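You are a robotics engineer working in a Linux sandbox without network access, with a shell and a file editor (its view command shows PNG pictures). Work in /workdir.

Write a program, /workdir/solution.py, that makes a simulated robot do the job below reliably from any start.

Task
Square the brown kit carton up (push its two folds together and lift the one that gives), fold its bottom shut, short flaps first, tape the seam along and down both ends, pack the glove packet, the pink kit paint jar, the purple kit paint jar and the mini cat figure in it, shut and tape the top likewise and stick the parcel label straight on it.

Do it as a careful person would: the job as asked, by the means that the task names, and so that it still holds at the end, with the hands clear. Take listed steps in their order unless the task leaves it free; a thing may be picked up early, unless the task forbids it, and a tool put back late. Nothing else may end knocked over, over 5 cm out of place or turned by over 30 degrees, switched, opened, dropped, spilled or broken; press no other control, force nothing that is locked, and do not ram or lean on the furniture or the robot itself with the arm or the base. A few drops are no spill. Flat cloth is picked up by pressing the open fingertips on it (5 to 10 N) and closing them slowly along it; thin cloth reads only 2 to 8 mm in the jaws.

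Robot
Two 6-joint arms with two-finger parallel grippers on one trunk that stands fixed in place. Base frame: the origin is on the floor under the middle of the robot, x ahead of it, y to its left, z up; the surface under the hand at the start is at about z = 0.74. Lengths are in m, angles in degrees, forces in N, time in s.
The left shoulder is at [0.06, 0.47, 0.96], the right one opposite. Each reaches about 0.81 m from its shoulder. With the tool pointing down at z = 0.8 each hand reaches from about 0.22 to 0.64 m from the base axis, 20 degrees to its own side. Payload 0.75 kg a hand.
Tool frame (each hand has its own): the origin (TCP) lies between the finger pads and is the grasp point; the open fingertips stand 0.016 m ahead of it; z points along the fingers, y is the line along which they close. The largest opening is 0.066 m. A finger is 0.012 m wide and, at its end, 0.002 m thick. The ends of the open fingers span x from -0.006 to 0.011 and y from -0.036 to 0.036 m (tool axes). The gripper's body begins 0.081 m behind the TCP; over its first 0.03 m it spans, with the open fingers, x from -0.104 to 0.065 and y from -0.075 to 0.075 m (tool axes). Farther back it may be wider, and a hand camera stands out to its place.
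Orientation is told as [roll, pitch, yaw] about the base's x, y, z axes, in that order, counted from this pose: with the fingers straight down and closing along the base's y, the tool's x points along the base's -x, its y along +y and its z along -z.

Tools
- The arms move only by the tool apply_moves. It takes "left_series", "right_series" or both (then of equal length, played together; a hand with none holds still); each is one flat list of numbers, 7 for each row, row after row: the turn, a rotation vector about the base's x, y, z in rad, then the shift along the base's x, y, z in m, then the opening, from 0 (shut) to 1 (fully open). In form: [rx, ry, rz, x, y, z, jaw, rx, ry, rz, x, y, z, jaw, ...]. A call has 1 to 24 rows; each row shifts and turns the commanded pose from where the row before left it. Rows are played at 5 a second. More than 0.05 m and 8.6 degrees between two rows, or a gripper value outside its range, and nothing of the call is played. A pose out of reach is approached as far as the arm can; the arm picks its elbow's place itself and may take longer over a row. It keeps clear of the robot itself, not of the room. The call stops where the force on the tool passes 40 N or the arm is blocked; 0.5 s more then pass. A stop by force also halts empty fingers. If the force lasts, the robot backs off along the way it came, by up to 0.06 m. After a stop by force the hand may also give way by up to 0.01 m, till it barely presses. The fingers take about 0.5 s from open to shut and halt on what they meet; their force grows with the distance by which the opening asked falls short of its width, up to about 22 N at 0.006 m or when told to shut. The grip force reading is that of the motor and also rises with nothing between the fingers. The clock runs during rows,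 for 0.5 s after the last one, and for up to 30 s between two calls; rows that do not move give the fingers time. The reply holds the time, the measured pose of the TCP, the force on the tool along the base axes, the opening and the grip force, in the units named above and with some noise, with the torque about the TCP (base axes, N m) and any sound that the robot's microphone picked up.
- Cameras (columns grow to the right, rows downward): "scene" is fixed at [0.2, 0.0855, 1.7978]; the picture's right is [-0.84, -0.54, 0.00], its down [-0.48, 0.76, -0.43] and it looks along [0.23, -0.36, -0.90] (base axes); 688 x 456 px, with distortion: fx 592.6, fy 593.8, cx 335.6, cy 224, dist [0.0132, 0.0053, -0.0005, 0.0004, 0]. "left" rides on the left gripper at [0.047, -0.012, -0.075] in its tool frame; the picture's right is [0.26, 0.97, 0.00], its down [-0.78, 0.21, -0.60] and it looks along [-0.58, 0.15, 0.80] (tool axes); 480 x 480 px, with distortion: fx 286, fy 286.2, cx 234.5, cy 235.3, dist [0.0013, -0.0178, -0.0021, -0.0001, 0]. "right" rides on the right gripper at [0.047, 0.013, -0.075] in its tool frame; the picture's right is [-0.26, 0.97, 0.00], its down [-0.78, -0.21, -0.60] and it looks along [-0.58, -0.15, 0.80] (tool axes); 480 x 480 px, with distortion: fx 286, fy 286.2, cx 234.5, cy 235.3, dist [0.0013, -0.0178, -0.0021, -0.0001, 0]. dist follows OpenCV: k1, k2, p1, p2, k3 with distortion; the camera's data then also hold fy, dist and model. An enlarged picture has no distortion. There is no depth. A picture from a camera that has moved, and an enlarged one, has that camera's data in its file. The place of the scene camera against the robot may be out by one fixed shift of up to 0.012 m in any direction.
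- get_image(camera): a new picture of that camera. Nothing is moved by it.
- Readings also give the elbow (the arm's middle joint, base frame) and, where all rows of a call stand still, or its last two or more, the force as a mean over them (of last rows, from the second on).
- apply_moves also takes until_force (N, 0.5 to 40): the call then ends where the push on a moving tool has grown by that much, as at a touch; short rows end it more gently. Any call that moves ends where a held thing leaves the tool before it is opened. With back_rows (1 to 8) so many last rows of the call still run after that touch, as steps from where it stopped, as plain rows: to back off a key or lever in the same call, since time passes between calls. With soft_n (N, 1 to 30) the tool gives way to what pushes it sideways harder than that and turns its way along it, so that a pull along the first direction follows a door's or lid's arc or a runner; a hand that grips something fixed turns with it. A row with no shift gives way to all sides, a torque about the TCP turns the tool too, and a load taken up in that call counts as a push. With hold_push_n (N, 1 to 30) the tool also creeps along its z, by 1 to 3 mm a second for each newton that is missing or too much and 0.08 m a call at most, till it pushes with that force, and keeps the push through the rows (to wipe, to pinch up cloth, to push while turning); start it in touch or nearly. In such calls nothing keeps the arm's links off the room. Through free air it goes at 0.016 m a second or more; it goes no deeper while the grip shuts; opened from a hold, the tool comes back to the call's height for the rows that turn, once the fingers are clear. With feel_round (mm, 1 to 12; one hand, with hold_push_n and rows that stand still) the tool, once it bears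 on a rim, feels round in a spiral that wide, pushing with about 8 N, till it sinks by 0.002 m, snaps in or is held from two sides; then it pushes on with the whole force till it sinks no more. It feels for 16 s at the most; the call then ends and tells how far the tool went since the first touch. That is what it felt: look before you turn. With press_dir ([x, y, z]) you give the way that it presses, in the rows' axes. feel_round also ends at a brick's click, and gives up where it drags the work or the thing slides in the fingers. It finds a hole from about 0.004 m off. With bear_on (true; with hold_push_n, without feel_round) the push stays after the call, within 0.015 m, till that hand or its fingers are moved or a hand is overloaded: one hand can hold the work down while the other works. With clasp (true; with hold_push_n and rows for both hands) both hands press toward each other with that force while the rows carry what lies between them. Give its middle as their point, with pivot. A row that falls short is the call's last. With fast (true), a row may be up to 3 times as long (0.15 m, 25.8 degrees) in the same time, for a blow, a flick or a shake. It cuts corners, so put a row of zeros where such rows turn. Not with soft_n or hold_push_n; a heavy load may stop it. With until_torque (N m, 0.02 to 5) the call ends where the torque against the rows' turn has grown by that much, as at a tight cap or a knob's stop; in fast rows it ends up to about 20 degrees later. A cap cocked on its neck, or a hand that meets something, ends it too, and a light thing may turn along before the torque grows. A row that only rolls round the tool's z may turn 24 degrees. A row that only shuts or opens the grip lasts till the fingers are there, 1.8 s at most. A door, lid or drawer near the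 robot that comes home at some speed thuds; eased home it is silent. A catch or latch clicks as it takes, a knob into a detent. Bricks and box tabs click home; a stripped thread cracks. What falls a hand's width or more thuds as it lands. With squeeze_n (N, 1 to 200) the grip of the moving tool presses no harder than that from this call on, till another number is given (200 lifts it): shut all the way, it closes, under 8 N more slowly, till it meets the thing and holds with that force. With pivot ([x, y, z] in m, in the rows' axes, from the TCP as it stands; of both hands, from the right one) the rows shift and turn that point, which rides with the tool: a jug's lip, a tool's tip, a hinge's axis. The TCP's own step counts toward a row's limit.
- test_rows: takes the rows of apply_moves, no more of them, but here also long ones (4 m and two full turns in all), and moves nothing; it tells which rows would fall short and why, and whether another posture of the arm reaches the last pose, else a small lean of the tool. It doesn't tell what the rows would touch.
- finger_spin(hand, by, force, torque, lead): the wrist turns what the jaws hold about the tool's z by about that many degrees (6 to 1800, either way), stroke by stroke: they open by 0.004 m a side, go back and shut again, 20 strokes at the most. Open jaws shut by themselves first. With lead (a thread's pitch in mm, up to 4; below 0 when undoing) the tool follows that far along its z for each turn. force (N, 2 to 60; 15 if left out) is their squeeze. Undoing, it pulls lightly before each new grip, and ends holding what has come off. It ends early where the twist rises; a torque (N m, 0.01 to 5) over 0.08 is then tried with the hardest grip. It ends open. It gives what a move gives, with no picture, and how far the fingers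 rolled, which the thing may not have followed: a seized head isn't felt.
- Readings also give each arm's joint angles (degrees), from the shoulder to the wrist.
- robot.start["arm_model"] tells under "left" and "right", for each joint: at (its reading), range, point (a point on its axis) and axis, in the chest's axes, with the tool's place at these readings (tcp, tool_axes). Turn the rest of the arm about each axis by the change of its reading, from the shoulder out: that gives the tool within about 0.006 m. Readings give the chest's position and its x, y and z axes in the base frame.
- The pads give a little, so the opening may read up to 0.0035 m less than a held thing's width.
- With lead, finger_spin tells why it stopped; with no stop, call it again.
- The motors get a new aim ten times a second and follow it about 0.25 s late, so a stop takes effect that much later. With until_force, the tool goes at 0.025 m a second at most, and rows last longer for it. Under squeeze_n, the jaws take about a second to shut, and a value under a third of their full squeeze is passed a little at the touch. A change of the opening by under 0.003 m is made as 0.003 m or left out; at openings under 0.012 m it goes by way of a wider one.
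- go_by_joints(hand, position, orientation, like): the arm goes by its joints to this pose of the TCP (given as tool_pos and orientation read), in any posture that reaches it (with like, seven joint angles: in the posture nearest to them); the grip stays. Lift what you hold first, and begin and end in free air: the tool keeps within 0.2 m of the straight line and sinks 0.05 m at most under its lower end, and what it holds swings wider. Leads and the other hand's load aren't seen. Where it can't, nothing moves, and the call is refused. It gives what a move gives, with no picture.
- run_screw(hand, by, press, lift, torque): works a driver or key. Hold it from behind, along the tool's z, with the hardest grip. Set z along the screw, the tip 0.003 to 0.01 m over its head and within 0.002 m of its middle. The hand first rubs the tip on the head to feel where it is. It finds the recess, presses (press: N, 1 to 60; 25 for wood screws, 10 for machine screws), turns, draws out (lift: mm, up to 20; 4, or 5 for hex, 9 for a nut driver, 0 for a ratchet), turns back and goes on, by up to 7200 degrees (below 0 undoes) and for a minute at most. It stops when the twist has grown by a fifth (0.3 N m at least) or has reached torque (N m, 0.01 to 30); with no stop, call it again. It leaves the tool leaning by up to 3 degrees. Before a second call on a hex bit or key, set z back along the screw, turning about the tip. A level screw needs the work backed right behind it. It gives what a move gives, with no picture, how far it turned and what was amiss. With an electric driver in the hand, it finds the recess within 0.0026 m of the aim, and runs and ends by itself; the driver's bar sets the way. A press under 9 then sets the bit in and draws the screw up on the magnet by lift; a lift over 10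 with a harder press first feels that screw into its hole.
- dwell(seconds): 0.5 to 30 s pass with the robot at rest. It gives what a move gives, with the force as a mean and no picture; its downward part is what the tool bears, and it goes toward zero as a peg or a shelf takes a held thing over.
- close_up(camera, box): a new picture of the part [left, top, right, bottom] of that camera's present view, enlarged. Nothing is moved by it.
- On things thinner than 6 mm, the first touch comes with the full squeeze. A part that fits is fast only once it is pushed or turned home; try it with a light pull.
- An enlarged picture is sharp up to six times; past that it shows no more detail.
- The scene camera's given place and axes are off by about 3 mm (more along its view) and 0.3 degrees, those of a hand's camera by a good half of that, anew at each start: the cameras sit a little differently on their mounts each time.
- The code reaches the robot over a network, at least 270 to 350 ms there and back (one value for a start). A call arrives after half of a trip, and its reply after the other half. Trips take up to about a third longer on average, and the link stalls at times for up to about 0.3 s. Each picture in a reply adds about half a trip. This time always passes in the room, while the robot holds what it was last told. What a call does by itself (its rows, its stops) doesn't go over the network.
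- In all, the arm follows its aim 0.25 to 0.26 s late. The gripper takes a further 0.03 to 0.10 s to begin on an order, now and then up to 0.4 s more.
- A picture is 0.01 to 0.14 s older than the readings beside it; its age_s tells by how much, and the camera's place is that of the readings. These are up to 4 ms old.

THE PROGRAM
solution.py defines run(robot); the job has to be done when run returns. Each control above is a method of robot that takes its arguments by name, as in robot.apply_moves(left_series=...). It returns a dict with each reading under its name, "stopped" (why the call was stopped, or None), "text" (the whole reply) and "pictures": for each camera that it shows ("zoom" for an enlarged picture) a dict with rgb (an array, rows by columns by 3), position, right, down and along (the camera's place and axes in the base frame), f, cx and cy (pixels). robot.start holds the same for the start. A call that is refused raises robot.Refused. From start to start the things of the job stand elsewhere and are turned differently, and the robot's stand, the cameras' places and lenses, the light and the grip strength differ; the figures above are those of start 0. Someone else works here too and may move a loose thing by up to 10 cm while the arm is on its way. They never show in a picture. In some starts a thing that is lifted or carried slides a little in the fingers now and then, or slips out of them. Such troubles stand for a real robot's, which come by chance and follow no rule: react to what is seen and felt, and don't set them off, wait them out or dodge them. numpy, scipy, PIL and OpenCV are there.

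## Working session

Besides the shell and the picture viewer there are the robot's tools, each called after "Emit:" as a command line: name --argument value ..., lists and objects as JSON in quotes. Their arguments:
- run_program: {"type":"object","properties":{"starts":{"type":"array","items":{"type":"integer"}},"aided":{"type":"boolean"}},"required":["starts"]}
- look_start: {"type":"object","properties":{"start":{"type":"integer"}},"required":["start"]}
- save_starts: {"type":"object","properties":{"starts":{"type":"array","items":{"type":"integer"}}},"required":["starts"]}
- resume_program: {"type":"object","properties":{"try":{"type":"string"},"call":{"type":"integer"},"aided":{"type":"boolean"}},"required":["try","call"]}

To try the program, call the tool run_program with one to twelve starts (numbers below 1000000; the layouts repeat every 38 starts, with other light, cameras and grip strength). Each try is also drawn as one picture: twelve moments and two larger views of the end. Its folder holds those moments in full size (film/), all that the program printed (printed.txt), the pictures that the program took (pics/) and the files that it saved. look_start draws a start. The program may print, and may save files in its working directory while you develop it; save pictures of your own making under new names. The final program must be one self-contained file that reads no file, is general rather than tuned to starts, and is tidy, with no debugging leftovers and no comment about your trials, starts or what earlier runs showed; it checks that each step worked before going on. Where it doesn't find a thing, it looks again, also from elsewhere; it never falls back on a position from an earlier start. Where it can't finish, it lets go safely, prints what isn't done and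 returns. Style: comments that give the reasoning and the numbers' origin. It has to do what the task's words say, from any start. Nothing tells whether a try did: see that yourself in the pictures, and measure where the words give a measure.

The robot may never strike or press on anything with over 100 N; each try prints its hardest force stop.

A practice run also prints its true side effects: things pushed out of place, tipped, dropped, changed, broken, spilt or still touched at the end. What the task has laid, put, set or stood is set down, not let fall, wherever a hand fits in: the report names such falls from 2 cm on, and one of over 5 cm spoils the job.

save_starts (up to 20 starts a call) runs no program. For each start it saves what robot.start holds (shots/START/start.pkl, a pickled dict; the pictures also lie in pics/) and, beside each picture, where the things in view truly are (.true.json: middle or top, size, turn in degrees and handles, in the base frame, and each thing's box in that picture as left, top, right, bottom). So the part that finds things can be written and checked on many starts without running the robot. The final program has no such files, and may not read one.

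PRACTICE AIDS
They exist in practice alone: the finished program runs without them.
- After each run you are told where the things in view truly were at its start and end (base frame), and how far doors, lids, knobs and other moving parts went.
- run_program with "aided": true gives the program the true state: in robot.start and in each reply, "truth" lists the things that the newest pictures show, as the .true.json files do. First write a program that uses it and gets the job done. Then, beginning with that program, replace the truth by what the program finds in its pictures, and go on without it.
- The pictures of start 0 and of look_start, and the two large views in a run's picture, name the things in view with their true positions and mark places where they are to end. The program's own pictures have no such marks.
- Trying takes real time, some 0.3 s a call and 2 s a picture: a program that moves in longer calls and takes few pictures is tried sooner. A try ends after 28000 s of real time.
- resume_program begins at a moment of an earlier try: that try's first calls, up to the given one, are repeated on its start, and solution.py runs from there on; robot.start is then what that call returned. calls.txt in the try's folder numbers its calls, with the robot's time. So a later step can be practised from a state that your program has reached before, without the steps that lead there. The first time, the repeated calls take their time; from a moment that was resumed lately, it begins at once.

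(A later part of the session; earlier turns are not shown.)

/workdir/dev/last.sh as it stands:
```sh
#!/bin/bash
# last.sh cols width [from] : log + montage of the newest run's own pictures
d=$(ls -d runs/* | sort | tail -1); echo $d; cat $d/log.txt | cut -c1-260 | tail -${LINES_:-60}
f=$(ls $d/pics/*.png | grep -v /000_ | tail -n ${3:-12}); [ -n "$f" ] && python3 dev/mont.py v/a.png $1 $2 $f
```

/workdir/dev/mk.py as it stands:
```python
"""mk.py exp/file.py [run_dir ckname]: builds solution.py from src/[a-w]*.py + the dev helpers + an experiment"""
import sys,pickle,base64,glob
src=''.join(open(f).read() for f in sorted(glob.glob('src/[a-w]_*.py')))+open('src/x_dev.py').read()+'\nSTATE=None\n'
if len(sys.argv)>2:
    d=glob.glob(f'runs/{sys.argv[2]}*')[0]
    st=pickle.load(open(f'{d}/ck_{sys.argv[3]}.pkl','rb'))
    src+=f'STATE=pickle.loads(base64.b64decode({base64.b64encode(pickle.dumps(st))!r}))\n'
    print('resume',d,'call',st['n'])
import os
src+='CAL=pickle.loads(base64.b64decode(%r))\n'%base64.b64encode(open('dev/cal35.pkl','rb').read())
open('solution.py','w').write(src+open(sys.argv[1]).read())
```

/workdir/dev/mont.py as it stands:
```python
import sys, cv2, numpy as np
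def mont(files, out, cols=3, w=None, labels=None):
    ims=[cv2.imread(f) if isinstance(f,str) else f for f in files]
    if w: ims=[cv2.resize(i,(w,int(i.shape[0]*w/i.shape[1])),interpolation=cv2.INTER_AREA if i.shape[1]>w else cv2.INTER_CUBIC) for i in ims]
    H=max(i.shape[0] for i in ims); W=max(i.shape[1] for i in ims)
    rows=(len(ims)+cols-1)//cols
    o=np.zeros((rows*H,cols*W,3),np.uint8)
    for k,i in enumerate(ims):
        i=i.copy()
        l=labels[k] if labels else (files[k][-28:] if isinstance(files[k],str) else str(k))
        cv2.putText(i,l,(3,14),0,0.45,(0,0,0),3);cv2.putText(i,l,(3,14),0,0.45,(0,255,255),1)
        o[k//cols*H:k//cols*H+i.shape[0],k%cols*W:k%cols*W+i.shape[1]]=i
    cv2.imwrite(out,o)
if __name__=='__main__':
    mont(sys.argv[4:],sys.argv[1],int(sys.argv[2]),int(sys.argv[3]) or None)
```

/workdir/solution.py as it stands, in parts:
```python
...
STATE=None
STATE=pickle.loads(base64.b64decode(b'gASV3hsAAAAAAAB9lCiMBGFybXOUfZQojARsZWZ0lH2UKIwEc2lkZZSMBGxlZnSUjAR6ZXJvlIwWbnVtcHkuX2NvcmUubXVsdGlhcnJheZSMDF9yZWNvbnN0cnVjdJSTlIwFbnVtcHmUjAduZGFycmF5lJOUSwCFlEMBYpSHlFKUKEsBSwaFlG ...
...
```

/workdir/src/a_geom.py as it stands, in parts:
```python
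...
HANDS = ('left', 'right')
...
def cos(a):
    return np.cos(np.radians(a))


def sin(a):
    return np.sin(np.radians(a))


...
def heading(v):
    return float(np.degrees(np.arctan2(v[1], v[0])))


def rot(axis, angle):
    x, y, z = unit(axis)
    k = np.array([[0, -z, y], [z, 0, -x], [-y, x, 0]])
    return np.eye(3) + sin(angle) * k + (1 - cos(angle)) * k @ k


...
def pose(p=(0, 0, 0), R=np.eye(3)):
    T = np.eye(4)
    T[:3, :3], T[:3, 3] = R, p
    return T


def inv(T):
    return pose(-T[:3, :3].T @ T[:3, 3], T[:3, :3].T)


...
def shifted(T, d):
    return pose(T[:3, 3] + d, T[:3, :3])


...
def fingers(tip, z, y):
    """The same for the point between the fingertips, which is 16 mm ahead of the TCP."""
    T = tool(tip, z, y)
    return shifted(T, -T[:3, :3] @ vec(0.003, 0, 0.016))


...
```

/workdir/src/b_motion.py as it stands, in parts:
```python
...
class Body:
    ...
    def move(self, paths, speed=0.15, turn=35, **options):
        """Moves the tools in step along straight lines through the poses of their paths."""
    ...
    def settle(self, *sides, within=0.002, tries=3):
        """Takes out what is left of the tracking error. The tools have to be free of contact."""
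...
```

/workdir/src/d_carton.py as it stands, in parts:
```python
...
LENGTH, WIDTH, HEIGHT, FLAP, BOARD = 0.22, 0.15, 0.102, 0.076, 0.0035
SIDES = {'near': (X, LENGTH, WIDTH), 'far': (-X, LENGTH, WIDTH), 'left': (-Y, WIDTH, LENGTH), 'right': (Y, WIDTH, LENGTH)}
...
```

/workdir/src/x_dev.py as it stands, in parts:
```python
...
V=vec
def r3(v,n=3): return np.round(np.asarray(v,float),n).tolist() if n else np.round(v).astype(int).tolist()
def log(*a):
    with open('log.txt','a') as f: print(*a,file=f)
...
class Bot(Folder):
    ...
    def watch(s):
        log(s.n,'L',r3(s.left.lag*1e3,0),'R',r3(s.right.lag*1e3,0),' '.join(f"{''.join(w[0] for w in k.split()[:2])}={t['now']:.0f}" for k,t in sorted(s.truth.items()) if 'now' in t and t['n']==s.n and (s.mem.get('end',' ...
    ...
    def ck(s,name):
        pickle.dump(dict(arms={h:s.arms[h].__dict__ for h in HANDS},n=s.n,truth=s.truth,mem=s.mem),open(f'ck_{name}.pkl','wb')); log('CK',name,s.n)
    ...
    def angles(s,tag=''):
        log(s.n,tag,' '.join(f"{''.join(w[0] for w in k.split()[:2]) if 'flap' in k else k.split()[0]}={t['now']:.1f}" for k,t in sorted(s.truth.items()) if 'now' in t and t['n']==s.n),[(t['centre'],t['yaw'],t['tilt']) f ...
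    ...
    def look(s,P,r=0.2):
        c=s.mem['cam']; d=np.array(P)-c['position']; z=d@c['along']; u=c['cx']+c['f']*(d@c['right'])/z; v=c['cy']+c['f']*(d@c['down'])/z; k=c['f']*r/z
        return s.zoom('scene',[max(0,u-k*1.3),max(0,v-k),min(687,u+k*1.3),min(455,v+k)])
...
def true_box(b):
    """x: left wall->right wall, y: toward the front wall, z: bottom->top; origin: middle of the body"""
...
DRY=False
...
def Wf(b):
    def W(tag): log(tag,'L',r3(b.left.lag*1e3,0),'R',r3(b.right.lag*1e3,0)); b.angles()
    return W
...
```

Emit:
resume_program --try "runs/062_start35" --call 343 --aided true

```text
start 35: the program ran to its end; ended at 702 s after 29 calls; force stops 1, the hardest at 40 N; side effects: none; picture: runs/063_start35/film.png
truly, at the start (base frame, m): brown kit carton middle [0.474, -0.105, 0.742], turned -90.0 degrees; glove packet middle [0.44, 0.348, 0.753], turned 91.0 degrees; brown kit carton inside top [0.429, -0.105, 0.818], turned -90.0 degrees; kit paint jar middle [0.566, 0.042, 0.765], turned 7.0 degrees; kit paint jar middle [0.497, 0.235, 0.765], turned 35.0 degrees; mini cat figure middle [0.352, 0.304, 0.778], turned -99.0 degrees; parcel label middle [0.594, 0.195, 0.815], turned -90.0 degrees; brown kit carton left bottom flap middle [0.389, -0.07, 0.748], turned to 0.0 degrees (shut 90.0, open 0.0); brown kit carton front bottom flap middle [0.385, -0.105, 0.742], turned to 0.0 degrees (shut 90.0, open 0.0); label feeder middle [0.62, 0.195, 0.777], turned -90.0 degrees; brown kit carton back bottom flap middle [0.385, -0.255, 0.751], turned to 0.0 degrees (shut 90.0, open 0.0); brown kit carton left wall middle [0.474, -0.07, 0.748], turned to 2.0 degrees (shut 90.0, open 0.0); brown kit carton back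 wall middle [0.474, -0.255, 0.751], turned to 178.0 degrees (shut 90.0, open 0.0); brown kit carton left top flap middle [0.559, -0.07, 0.748], turned to 0.0 degrees (shut 90.0, open 0.0)
truly, at the end (base frame, m): brown kit carton middle [0.431, -0.123, 0.866], turned -14.0 degrees; glove packet middle [0.44, 0.348, 0.753], turned 91.0 degrees; brown kit carton inside top [0.45, -0.048, 0.911], turned -14.0 degrees; kit paint jar middle [0.577, 0.111, 0.765], turned 39.0 degrees; kit paint jar middle [0.497, 0.235, 0.765], turned 35.0 degrees; mini cat figure middle [0.352, 0.304, 0.778], turned -99.0 degrees; parcel label middle [0.606, 0.197, 0.815], turned -91.0 degrees; brown kit carton back wall middle [0.475, 0.024, 0.866], turned to 92.6 degrees (shut 90.0, open 0.0); brown kit carton front top flap middle [0.431, -0.123, 0.778], turned to 0.1 degrees (shut 90.0, open 0.0); brown kit carton back bottom flap middle [0.466, -0.013, 0.917], turned to 89.6 degrees (shut 90.0, open 0.0); brown kit carton front bottom flap middle [0.441, -0.086, 0.917], turned to 89.9 degrees (shut 90.0, open 0.0); brown kit carton right bottom flap middle [0.525, -0.066, 0.909], turned to 96.6 degrees (shut 90.0, open 0.0); brown kit carton left bottom flap middle [0.381, -0.033, 0.913], turned to 89.7 degrees (shut 90.0, open 0.0); brown kit carton left wall middle [0.345, -0.021, 0.866], turned to 87.4 degrees (shut 90.0, open 0.0); brown kit carton left top flap middle [0.346, -0.022, 0.782], turned to 1.2 degrees (shut 90.0, open 0.0); brown kit carton right top flap middle [0.562, -0.077, 0.782], turned to -0.9 degrees (shut 90.0, open 0.0)
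truly, parts that move: brown kit carton left bottom flap turns from 90 (shut) to 0 (open) degrees: 0 at the start, 0 to 89.7 on the way, 89.7 at the end; brown kit carton front bottom flap turns from 90 (shut) to 0 (open) degrees: 0 at the start, 0 to 90 on the way, 89.9 at the end; brown kit carton back bottom flap turns from 90 (shut) to 0 (open) degrees: 0 at the start, 0 to 89.7 on the way, 89.6 at the end; brown kit carton left wall turns from 90 (shut) to 0 (open) degrees: 2 at the start, 2 to 87.5 on the way, 87.4 at the end; brown kit carton back wall turns from 90 (shut) to 0 (open) degrees: 178 at the start, 92.6 to 178 on the way, 92.6 at the end; brown kit carton left top flap turns from 90 (shut) to 0 (open) degrees: 0 at the start, 0 to 1.2 on the way, 1.2 at the end; brown kit carton right bottom flap turns from 90 (shut) to 0 (open) degrees: 96.7 at the start, 96.6 to 96.7 on the way, 96.6 at the end; brown kit carton right wall turns from 90 (shut) to 0 (open) degrees: 87.4 at the start, 87.4 to 87.4 on the way, 87.4 at the end
```

```bash
cd /workdir && dev/last.sh 1 480 1
```

```text
runs/063_start35
left [-0.23, -0.45, 0.87]
right [0.23, 0.45, 0.87]
349 L [-1, 1, 1] R [2, 1, 1] bb=90 fb=90 lb=90 lw=87 rb=97
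CK slid 349
350 apply_moves !! stopped in row 5 (right hand): the force on the tool passed its limit at 40 N (the readings are from after the stop); the commanded pose is now the measured one []
351 L [21, 17, 17] R [16, -14, 12] bb=90 fb=90 lb=90 lw=87 rb=97
352 L [20, 19, 9] R [13, -13, 5] bb=90 fb=90 lb=90 lw=87 rb=97
352 p0 l [0.472, 0.038, 0.878] lag [20, 19, 9] [1, -1, 3] F [12, 14, -9] w 0.05 q [27, 52, 83, 108, 72, 39]
352 p0 r [0.441, -0.151, 0.874] lag [13, -13, 5] [-1, -1, -2] F [4, -18, -8] w 0.0496 q [21, 41, 114, 115, 78, 17]
352  box [0.454, -0.057, 0.887] x [0.98, -0.21, -0.01] z [-0.0, 0.03, -1.0]
358 L [16, 19, -2] R [11, -13, 1] bb=90 fb=90 lb=90 lw=87 rb=97
359 L [17, 20, -13] R [7, -11, -8] bb=90 fb=90 lb=90 lw=87 rb=97
359 p8 l [0.476, 0.04, 0.858] lag [17, 20, -13] [1, 1, 2] F [13, 9, -8] w 0.0498 q [27, 53, 79, 99, 68, 46]
359 p8 r [0.437, -0.148, 0.863] lag [7, -11, -8] [-1, 0, -1] F [4, -12, -8] w 0.0497 q [22, 38, 116, 113, 69, 21]
359  box [0.456, -0.054, 0.881] x [0.97, -0.22, -0.0] z [-0.01, -0.02, -1.0]
363 L [18, 18, 4] R [9, -14, 2] bb=90 fb=90 lb=90 lw=87 rb=97
364 L [20, 19, -5] R [9, -13, -9] bb=90 fb=90 lb=90 lw=87 rb=97
364 p16 l [0.485, 0.041, 0.868] lag [20, 19, -5] [1, 0, 2] F [15, 9, -6] w 0.05 q [27, 50, 76, 89, 64, 54]
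364 p16 r [0.44, -0.148, 0.865] lag [9, -13, -9] [-1, 0, -2] F [5, -12, -10] w 0.0496 q [24, 33, 117, 110, 58, 26]
364  box [0.461, -0.053, 0.881] x [0.97, -0.26, 0.0] z [0.0, 0.01, -1.0]
370 L [18, 19, 2] R [6, -14, -6] bb=90 fb=90 lb=90 lw=87 rb=97
371 L [18, 21, -4] R [4, -11, -11] bb=90 fb=90 lb=90 lw=87 rb=97
371 p24 l [0.489, 0.044, 0.872] lag [18, 21, -4] [0, -3, 1] F [16, 9, -5] w 0.0498 q [27, 48, 73, 78, 62, 60]
371 p24 r [0.438, -0.142, 0.865] lag [4, -11, -11] [-1, 1, -1] F [3, -13, -7] w 0.0497 q [26, 29, 116, 104, 48, 35]
371  box [0.454, -0.046, 0.867] x [0.97, -0.26, -0.0] z [0.0, 0.0, -1.0]
```

```bash
cd /workdir
cat > exp/e35.py <<'EOF'
def run(robot):
    b=Bot(robot,STATE); C=V(0.39,-0.1,0.9); W=Wf(b); a=b.right
    D=0.078
    def hold(B,side,p,sg,off=0):
        out=SIDES[side][0]
        return B@fingers(out*(WIDTH/2+BOARD+off),-out*cos(p)-Z*sin(p),sg*X)
    def where(z,dry):
        if DRY: return dry
        b.look(C,0.25); T=true_box(b); x=T[:3,0]*np.sign(-T[0,0]); B=pose((T[0,3],T[1,3],z),rot(Z,heading(x))); log('where',r3(B[:3,3]),round(heading(x)),'zdir',r3(T[:3,2],2),r3(T[2,3])); return B
    B0=where(0.917-D,pose((0.435,-0.06,0.917-D),rot(Z,168))); B1=pose((0.39,-0.14,0.917-D),rot(Z,178)); sg={'left':1,'right':-1}; SQ=-0.015
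    b.move({s:[hold(B0,s,35,sg[s],0.02),hold(B0,s,35,sg[s],SQ),hold(B1,s,35,sg[s],SQ),hold(B1,s,35,sg[s],0.03)] for s in HANDS},speed=0.05); b.watch()
    B0=where(0.917-D,B1); PI=12
    b.move({s:hold(B0,s,PI,sg[s],0.012) for s in HANDS},jaws=dict(left=0.06,right=0.06)); b.settle(*HANDS)
    SQ=-0.018
    b.move({s:hold(B0,s,PI,sg[s],SQ) for s in HANDS},speed=0.04); b.watch(); b.ck('clasp')
    mid=pose((0.40,-0.13,0.92),rot(Z,178)); B1=pose((0.39,-0.12,0.8455-0.102+D),rot(Z,178)@rot(Y,180))
    S=[(shifted(B0,0.02*Z),PI)]+[(mid@pose(R=rot(Y,f)),PI*cos(f)) for f in range(0,181,15)]+[(shifted(B1,0.02*Z),-PI),(B1,-PI)]
    for i,j in ((0,2),(2,5),(5,8),(8,11),(11,14),(14,15),(15,16)):
        b.move({s:[hold(B,s,p,sg[s],SQ) for B,p in S[i:j]] for s in HANDS},speed=0.08,turn=25); b.watch()
        if not DRY:
            T=true_box(b); e=inv(S[j-1][0])@T; log('   box in plan',r3(e[:3,3]*1e3,0),r3(e[:3,0],2),r3(e[:3,2],2))
        if i in (2,5,11): b.look(C,0.25)
    b.move({s:hold(shifted(B1,-0.005*Z),s,-PI,sg[s],SQ) for s in HANDS},speed=0.03); b.watch()
    b.move({s:hold(B1,s,-PI,sg[s],0.03) for s in HANDS},speed=0.04); where(0.8455,B1); b.angles(); b.ck('upright')
EOF
python3 dev/mk.py exp/e35.py 063 slid && python3 dev/dry.py 35
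```

```text
resume runs/063_start35 call 349
dry ok 16 calls 96 rows 0 bad
```

Emit:
resume_program --try "runs/063_start35" --call 349 --aided true

```text
start 35: the program ran to its end; ended at 699 s after 19 calls; force stops 1, the hardest at 40 N; side effects: none; picture: runs/064_start35/film.png
truly, at the start (base frame, m): brown kit carton middle [0.474, -0.105, 0.742], turned -90.0 degrees; glove packet middle [0.44, 0.348, 0.753], turned 91.0 degrees; brown kit carton inside top [0.429, -0.105, 0.818], turned -90.0 degrees; kit paint jar middle [0.566, 0.042, 0.765], turned 7.0 degrees; kit paint jar middle [0.497, 0.235, 0.765], turned 35.0 degrees; mini cat figure middle [0.352, 0.304, 0.778], turned -99.0 degrees; parcel label middle [0.594, 0.195, 0.815], turned -90.0 degrees; brown kit carton left bottom flap middle [0.389, -0.07, 0.748], turned to 0.0 degrees (shut 90.0, open 0.0); brown kit carton front bottom flap middle [0.385, -0.105, 0.742], turned to 0.0 degrees (shut 90.0, open 0.0); label feeder middle [0.62, 0.195, 0.777], turned -90.0 degrees; brown kit carton back bottom flap middle [0.385, -0.255, 0.751], turned to 0.0 degrees (shut 90.0, open 0.0); brown kit carton left wall middle [0.474, -0.07, 0.748], turned to 2.0 degrees (shut 90.0, open 0.0); brown kit carton back wall middle [0.474, -0.255, 0.751], turned to 178.0 degrees (shut 90.0, open 0.0); brown kit carton left top flap middle [0.559, -0.07, 0.748], turned to 0.0 degrees (shut 90.0, open 0.0)
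truly, at the end (base frame, m): brown kit carton middle [0.395, -0.195, 0.792], turned 178.0 degrees; glove packet middle [0.44, 0.348, 0.753], turned 91.0 degrees; brown kit carton inside top [0.398, -0.118, 0.748], turned 178.0 degrees; kit paint jar middle [0.577, 0.111, 0.765], turned 39.0 degrees; kit paint jar middle [0.497, 0.235, 0.765], turned 35.0 degrees; mini cat figure middle [0.352, 0.304, 0.778], turned -99.0 degrees; parcel label middle [0.594, 0.195, 0.815], turned -90.0 degrees; brown kit carton front top flap middle [0.395, -0.195, 0.881], turned to 0.4 degrees (shut 90.0, open 0.0); brown kit carton back top flap middle [0.394, -0.041, 0.882], turned to 0.2 degrees (shut 90.0, open 0.0); brown kit carton back wall middle [0.394, -0.041, 0.793], turned to 92.5 degrees (shut 90.0, open 0.0); brown kit carton back bottom flap middle [0.393, -0.079, 0.742], turned to 89.8 degrees (shut 90.0, open 0.0); brown kit carton front bottom flap middle [0.396, -0.156, 0.742], turned to 89.9 degrees (shut 90.0, open 0.0); brown kit carton right bottom flap middle [0.321, -0.113, 0.748], turned to 93.4 degrees (shut 90.0, open 0.0); brown kit carton right top flap middle [0.282, -0.114, 0.878], turned to -0.9 degrees (shut 90.0, open 0.0); brown kit carton right wall middle [0.283, -0.114, 0.793], turned to 87.5 degrees (shut 90.0, open 0.0); brown kit carton left top flap middle [0.505, -0.122, 0.878], turned to 1.1 degrees (shut 90.0, open 0.0)
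truly, parts that move: brown kit carton left bottom flap turns from 90 (shut) to 0 (open) degrees: 0 at the start, 0 to 89.7 on the way, 89.7 at the end; brown kit carton front bottom flap turns from 90 (shut) to 0 (open) degrees: 0 at the start, 0 to 90 on the way, 89.9 at the end; brown kit carton back bottom flap turns from 90 (shut) to 0 (open) degrees: 0 at the start, 0 to 89.8 on the way, 89.8 at the end; brown kit carton left wall turns from 90 (shut) to 0 (open) degrees: 2 at the start, 2 to 87.5 on the way, 87.5 at the end; brown kit carton back wall turns from 90 (shut) to 0 (open) degrees: 178 at the start, 92.5 to 178 on the way, 92.5 at the end; brown kit carton left top flap turns from 90 (shut) to 0 (open) degrees: 0 at the start, 0 to 1.2 on the way, 1.1 at the end; brown kit carton right bottom flap turns from 90 (shut) to 0 (open) degrees: 96.7 at the start, 93.4 to 96.7 on the way, 93.4 at the end; brown kit carton right wall turns from 90 (shut) to 0 (open) degrees: 87.4 at the start, 87.4 to 87.5 on the way, 87.5 at the end
```

```bash
cd /workdir && dev/last.sh 3 480 6
```

```text
runs/064_start35
where [0.44, -0.06, 0.839] 171 zdir [-0.0, -0.01, -1.0] 0.866
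351 L [-1, 0, 0] R [2, 0, 0] bb=90 fb=90 lb=90 lw=87 rb=97
where [0.435, -0.14, 0.839] 177 zdir [-0.0, -0.01, -1.0] 0.866
355 L [23, 19, 1] R [12, -20, 1] bb=90 fb=90 lb=90 lw=87 rb=97
CK clasp 355
356 L [21, 20, -24] R [11, -17, 0] bb=90 fb=90 lb=90 lw=87 rb=97
   box in plan [-17, -5, 14] [-1.0, 0.06, -0.0] [0.01, 0.17, -0.99]
357 L [27, 23, -13] R [6, -13, -2] bb=90 fb=90 lb=90 lw=87 rb=96
   box in plan [-7, -8, 8] [-1.0, 0.05, -0.01] [0.01, 0.15, -0.99]
359 L [26, 20, -1] R [10, -15, -3] bb=90 fb=90 lb=90 lw=88 rb=95
   box in plan [2, -6, 7] [-1.0, 0.02, -0.01] [0.02, 0.11, -0.99]
361 L [25, 18, 1] R [11, -20, -7] bb=90 fb=90 lb=90 lw=88 rb=94
   box in plan [16, -3, 15] [-1.0, -0.01, -0.01] [0.01, 0.1, -0.99]
362 L [20, 19, -23] R [12, -18, 1] bb=90 fb=90 lb=90 lw=88 rb=94
   box in plan [17, 4, 38] [-1.0, -0.04, -0.0] [0.01, -0.15, -0.99]
364 L [17, 20, -15] R [12, -19, 0] bb=90 fb=90 lb=90 lw=88 rb=94
   box in plan [17, 2, 34] [-1.0, -0.03, -0.0] [0.01, -0.08, -1.0]
365 apply_moves !! stopped in row 2 (left hand): the force on the tool passed its limit at 40 N (the readings are from after the stop); the commanded pose is now the measured one []
365 L [0, 0, 0] R [0, 0, 0] bb=90 fb=90 lb=90 lw=88 rb=94
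   box in plan [18, 1, 27] [-1.0, -0.04, -0.0] [0.0, -0.02, -1.0]
366 L [24, 21, 1] R [17, -18, 13] bb=90 fb=90 lb=90 lw=88 rb=94
where [0.394, -0.117, 0.846] 179 zdir [0.0, -0.01, 1.0] 0.793
368  bb=89.8 bt=0.2 back=92.5 fb=89.9 ft=0.4 lt=1.1 rb=93.4 rt=-0.9 right=87.5 [([0.395, -0.195, 0.792], 178.0, 90)]
CK upright 368
```

View /workdir/v/a.png

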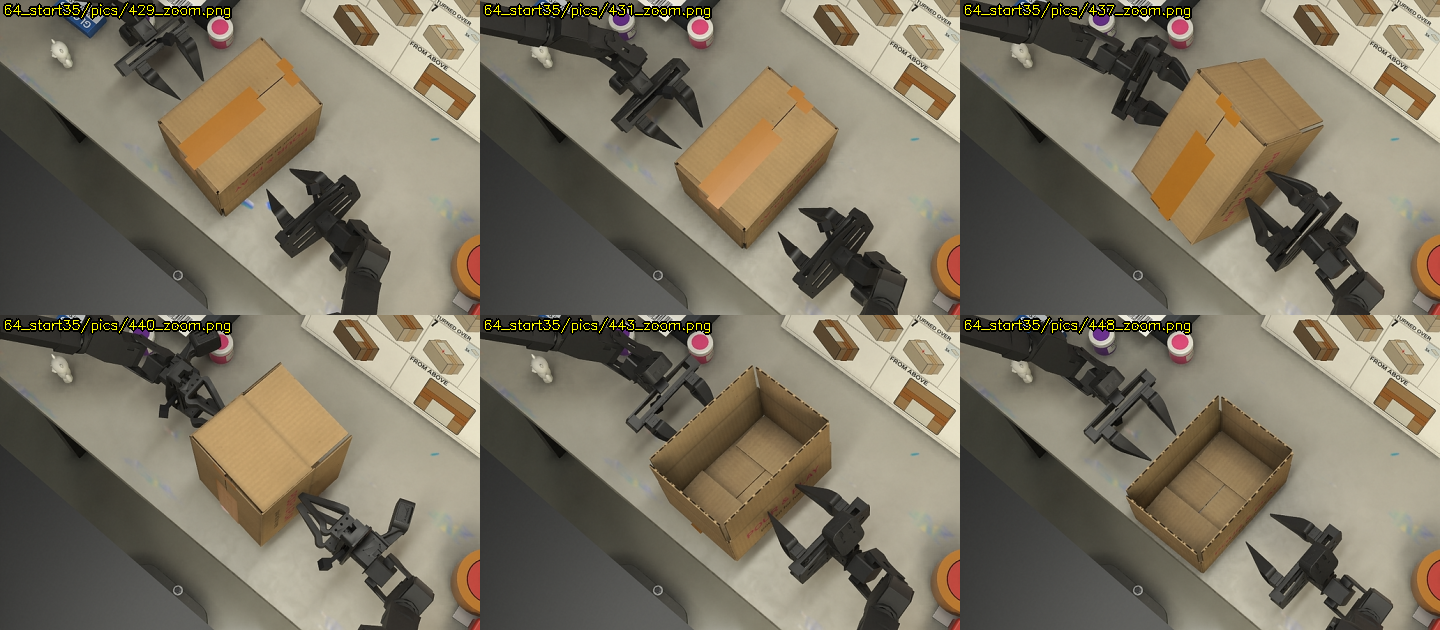

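```bash
cd /workdir; ls; ls src exp dev; wc -l src/*.py
```

```text
dev
exp
old
pics
runs
shots
solution.py
src
start0
v
dev:
cal1.py
cal35.pkl
design.py
dry.py
fit1.py
fit2.py
hm.py
last.sh
layouts.py
lib.py
mk.py
mont.py
rect.py
rel.py

exp:
e1.py
e10.py
e11.py
e12.py
e13.py
e14.py
e15.py
e16.py
e17.py
e18.py
e19.py
e2.py
e20.py
e21.py
e22.py
e23.py
e24.py
e25.py
e26.py
e27.py
e28.py
e29.py
e3.py
e30.py
e31.py
e32.py
e33.py
e34.py
e35.py
e4.py
e5.py
e6.py
e7.py
e8.py
e9.py

src:
a_geom.py
b_motion.py
c_vision.py
d_carton.py
g_fold.py
x_dev.py
  280 src/a_geom.py
  213 src/b_motion.py
   91 src/c_vision.py
   37 src/d_carton.py
   80 src/g_fold.py
  133 src/x_dev.py
  834 total
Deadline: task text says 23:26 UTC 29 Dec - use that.
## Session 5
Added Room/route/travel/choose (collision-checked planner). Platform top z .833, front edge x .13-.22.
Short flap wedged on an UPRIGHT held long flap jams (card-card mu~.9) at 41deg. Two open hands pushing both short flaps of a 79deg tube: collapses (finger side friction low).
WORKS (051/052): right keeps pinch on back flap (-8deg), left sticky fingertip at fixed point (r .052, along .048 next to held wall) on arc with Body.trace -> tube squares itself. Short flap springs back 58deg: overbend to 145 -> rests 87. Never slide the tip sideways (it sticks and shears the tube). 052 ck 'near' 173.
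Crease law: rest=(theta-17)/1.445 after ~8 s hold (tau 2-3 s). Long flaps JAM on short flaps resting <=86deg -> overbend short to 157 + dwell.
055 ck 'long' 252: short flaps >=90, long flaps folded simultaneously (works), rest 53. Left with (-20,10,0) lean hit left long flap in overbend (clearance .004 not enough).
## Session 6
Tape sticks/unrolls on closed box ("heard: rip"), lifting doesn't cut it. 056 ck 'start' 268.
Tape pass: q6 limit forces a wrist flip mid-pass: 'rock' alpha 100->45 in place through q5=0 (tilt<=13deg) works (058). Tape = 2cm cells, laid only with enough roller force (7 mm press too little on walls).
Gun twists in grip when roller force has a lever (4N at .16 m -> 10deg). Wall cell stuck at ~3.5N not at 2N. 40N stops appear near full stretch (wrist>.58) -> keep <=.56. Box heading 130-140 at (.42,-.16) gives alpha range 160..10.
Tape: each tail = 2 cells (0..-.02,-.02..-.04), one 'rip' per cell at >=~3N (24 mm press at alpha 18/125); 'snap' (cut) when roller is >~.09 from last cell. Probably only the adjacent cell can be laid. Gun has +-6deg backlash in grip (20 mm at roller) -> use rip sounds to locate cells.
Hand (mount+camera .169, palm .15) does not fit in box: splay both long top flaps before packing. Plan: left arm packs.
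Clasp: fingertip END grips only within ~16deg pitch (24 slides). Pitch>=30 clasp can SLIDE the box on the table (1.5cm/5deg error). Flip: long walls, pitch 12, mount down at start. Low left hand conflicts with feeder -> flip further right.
```

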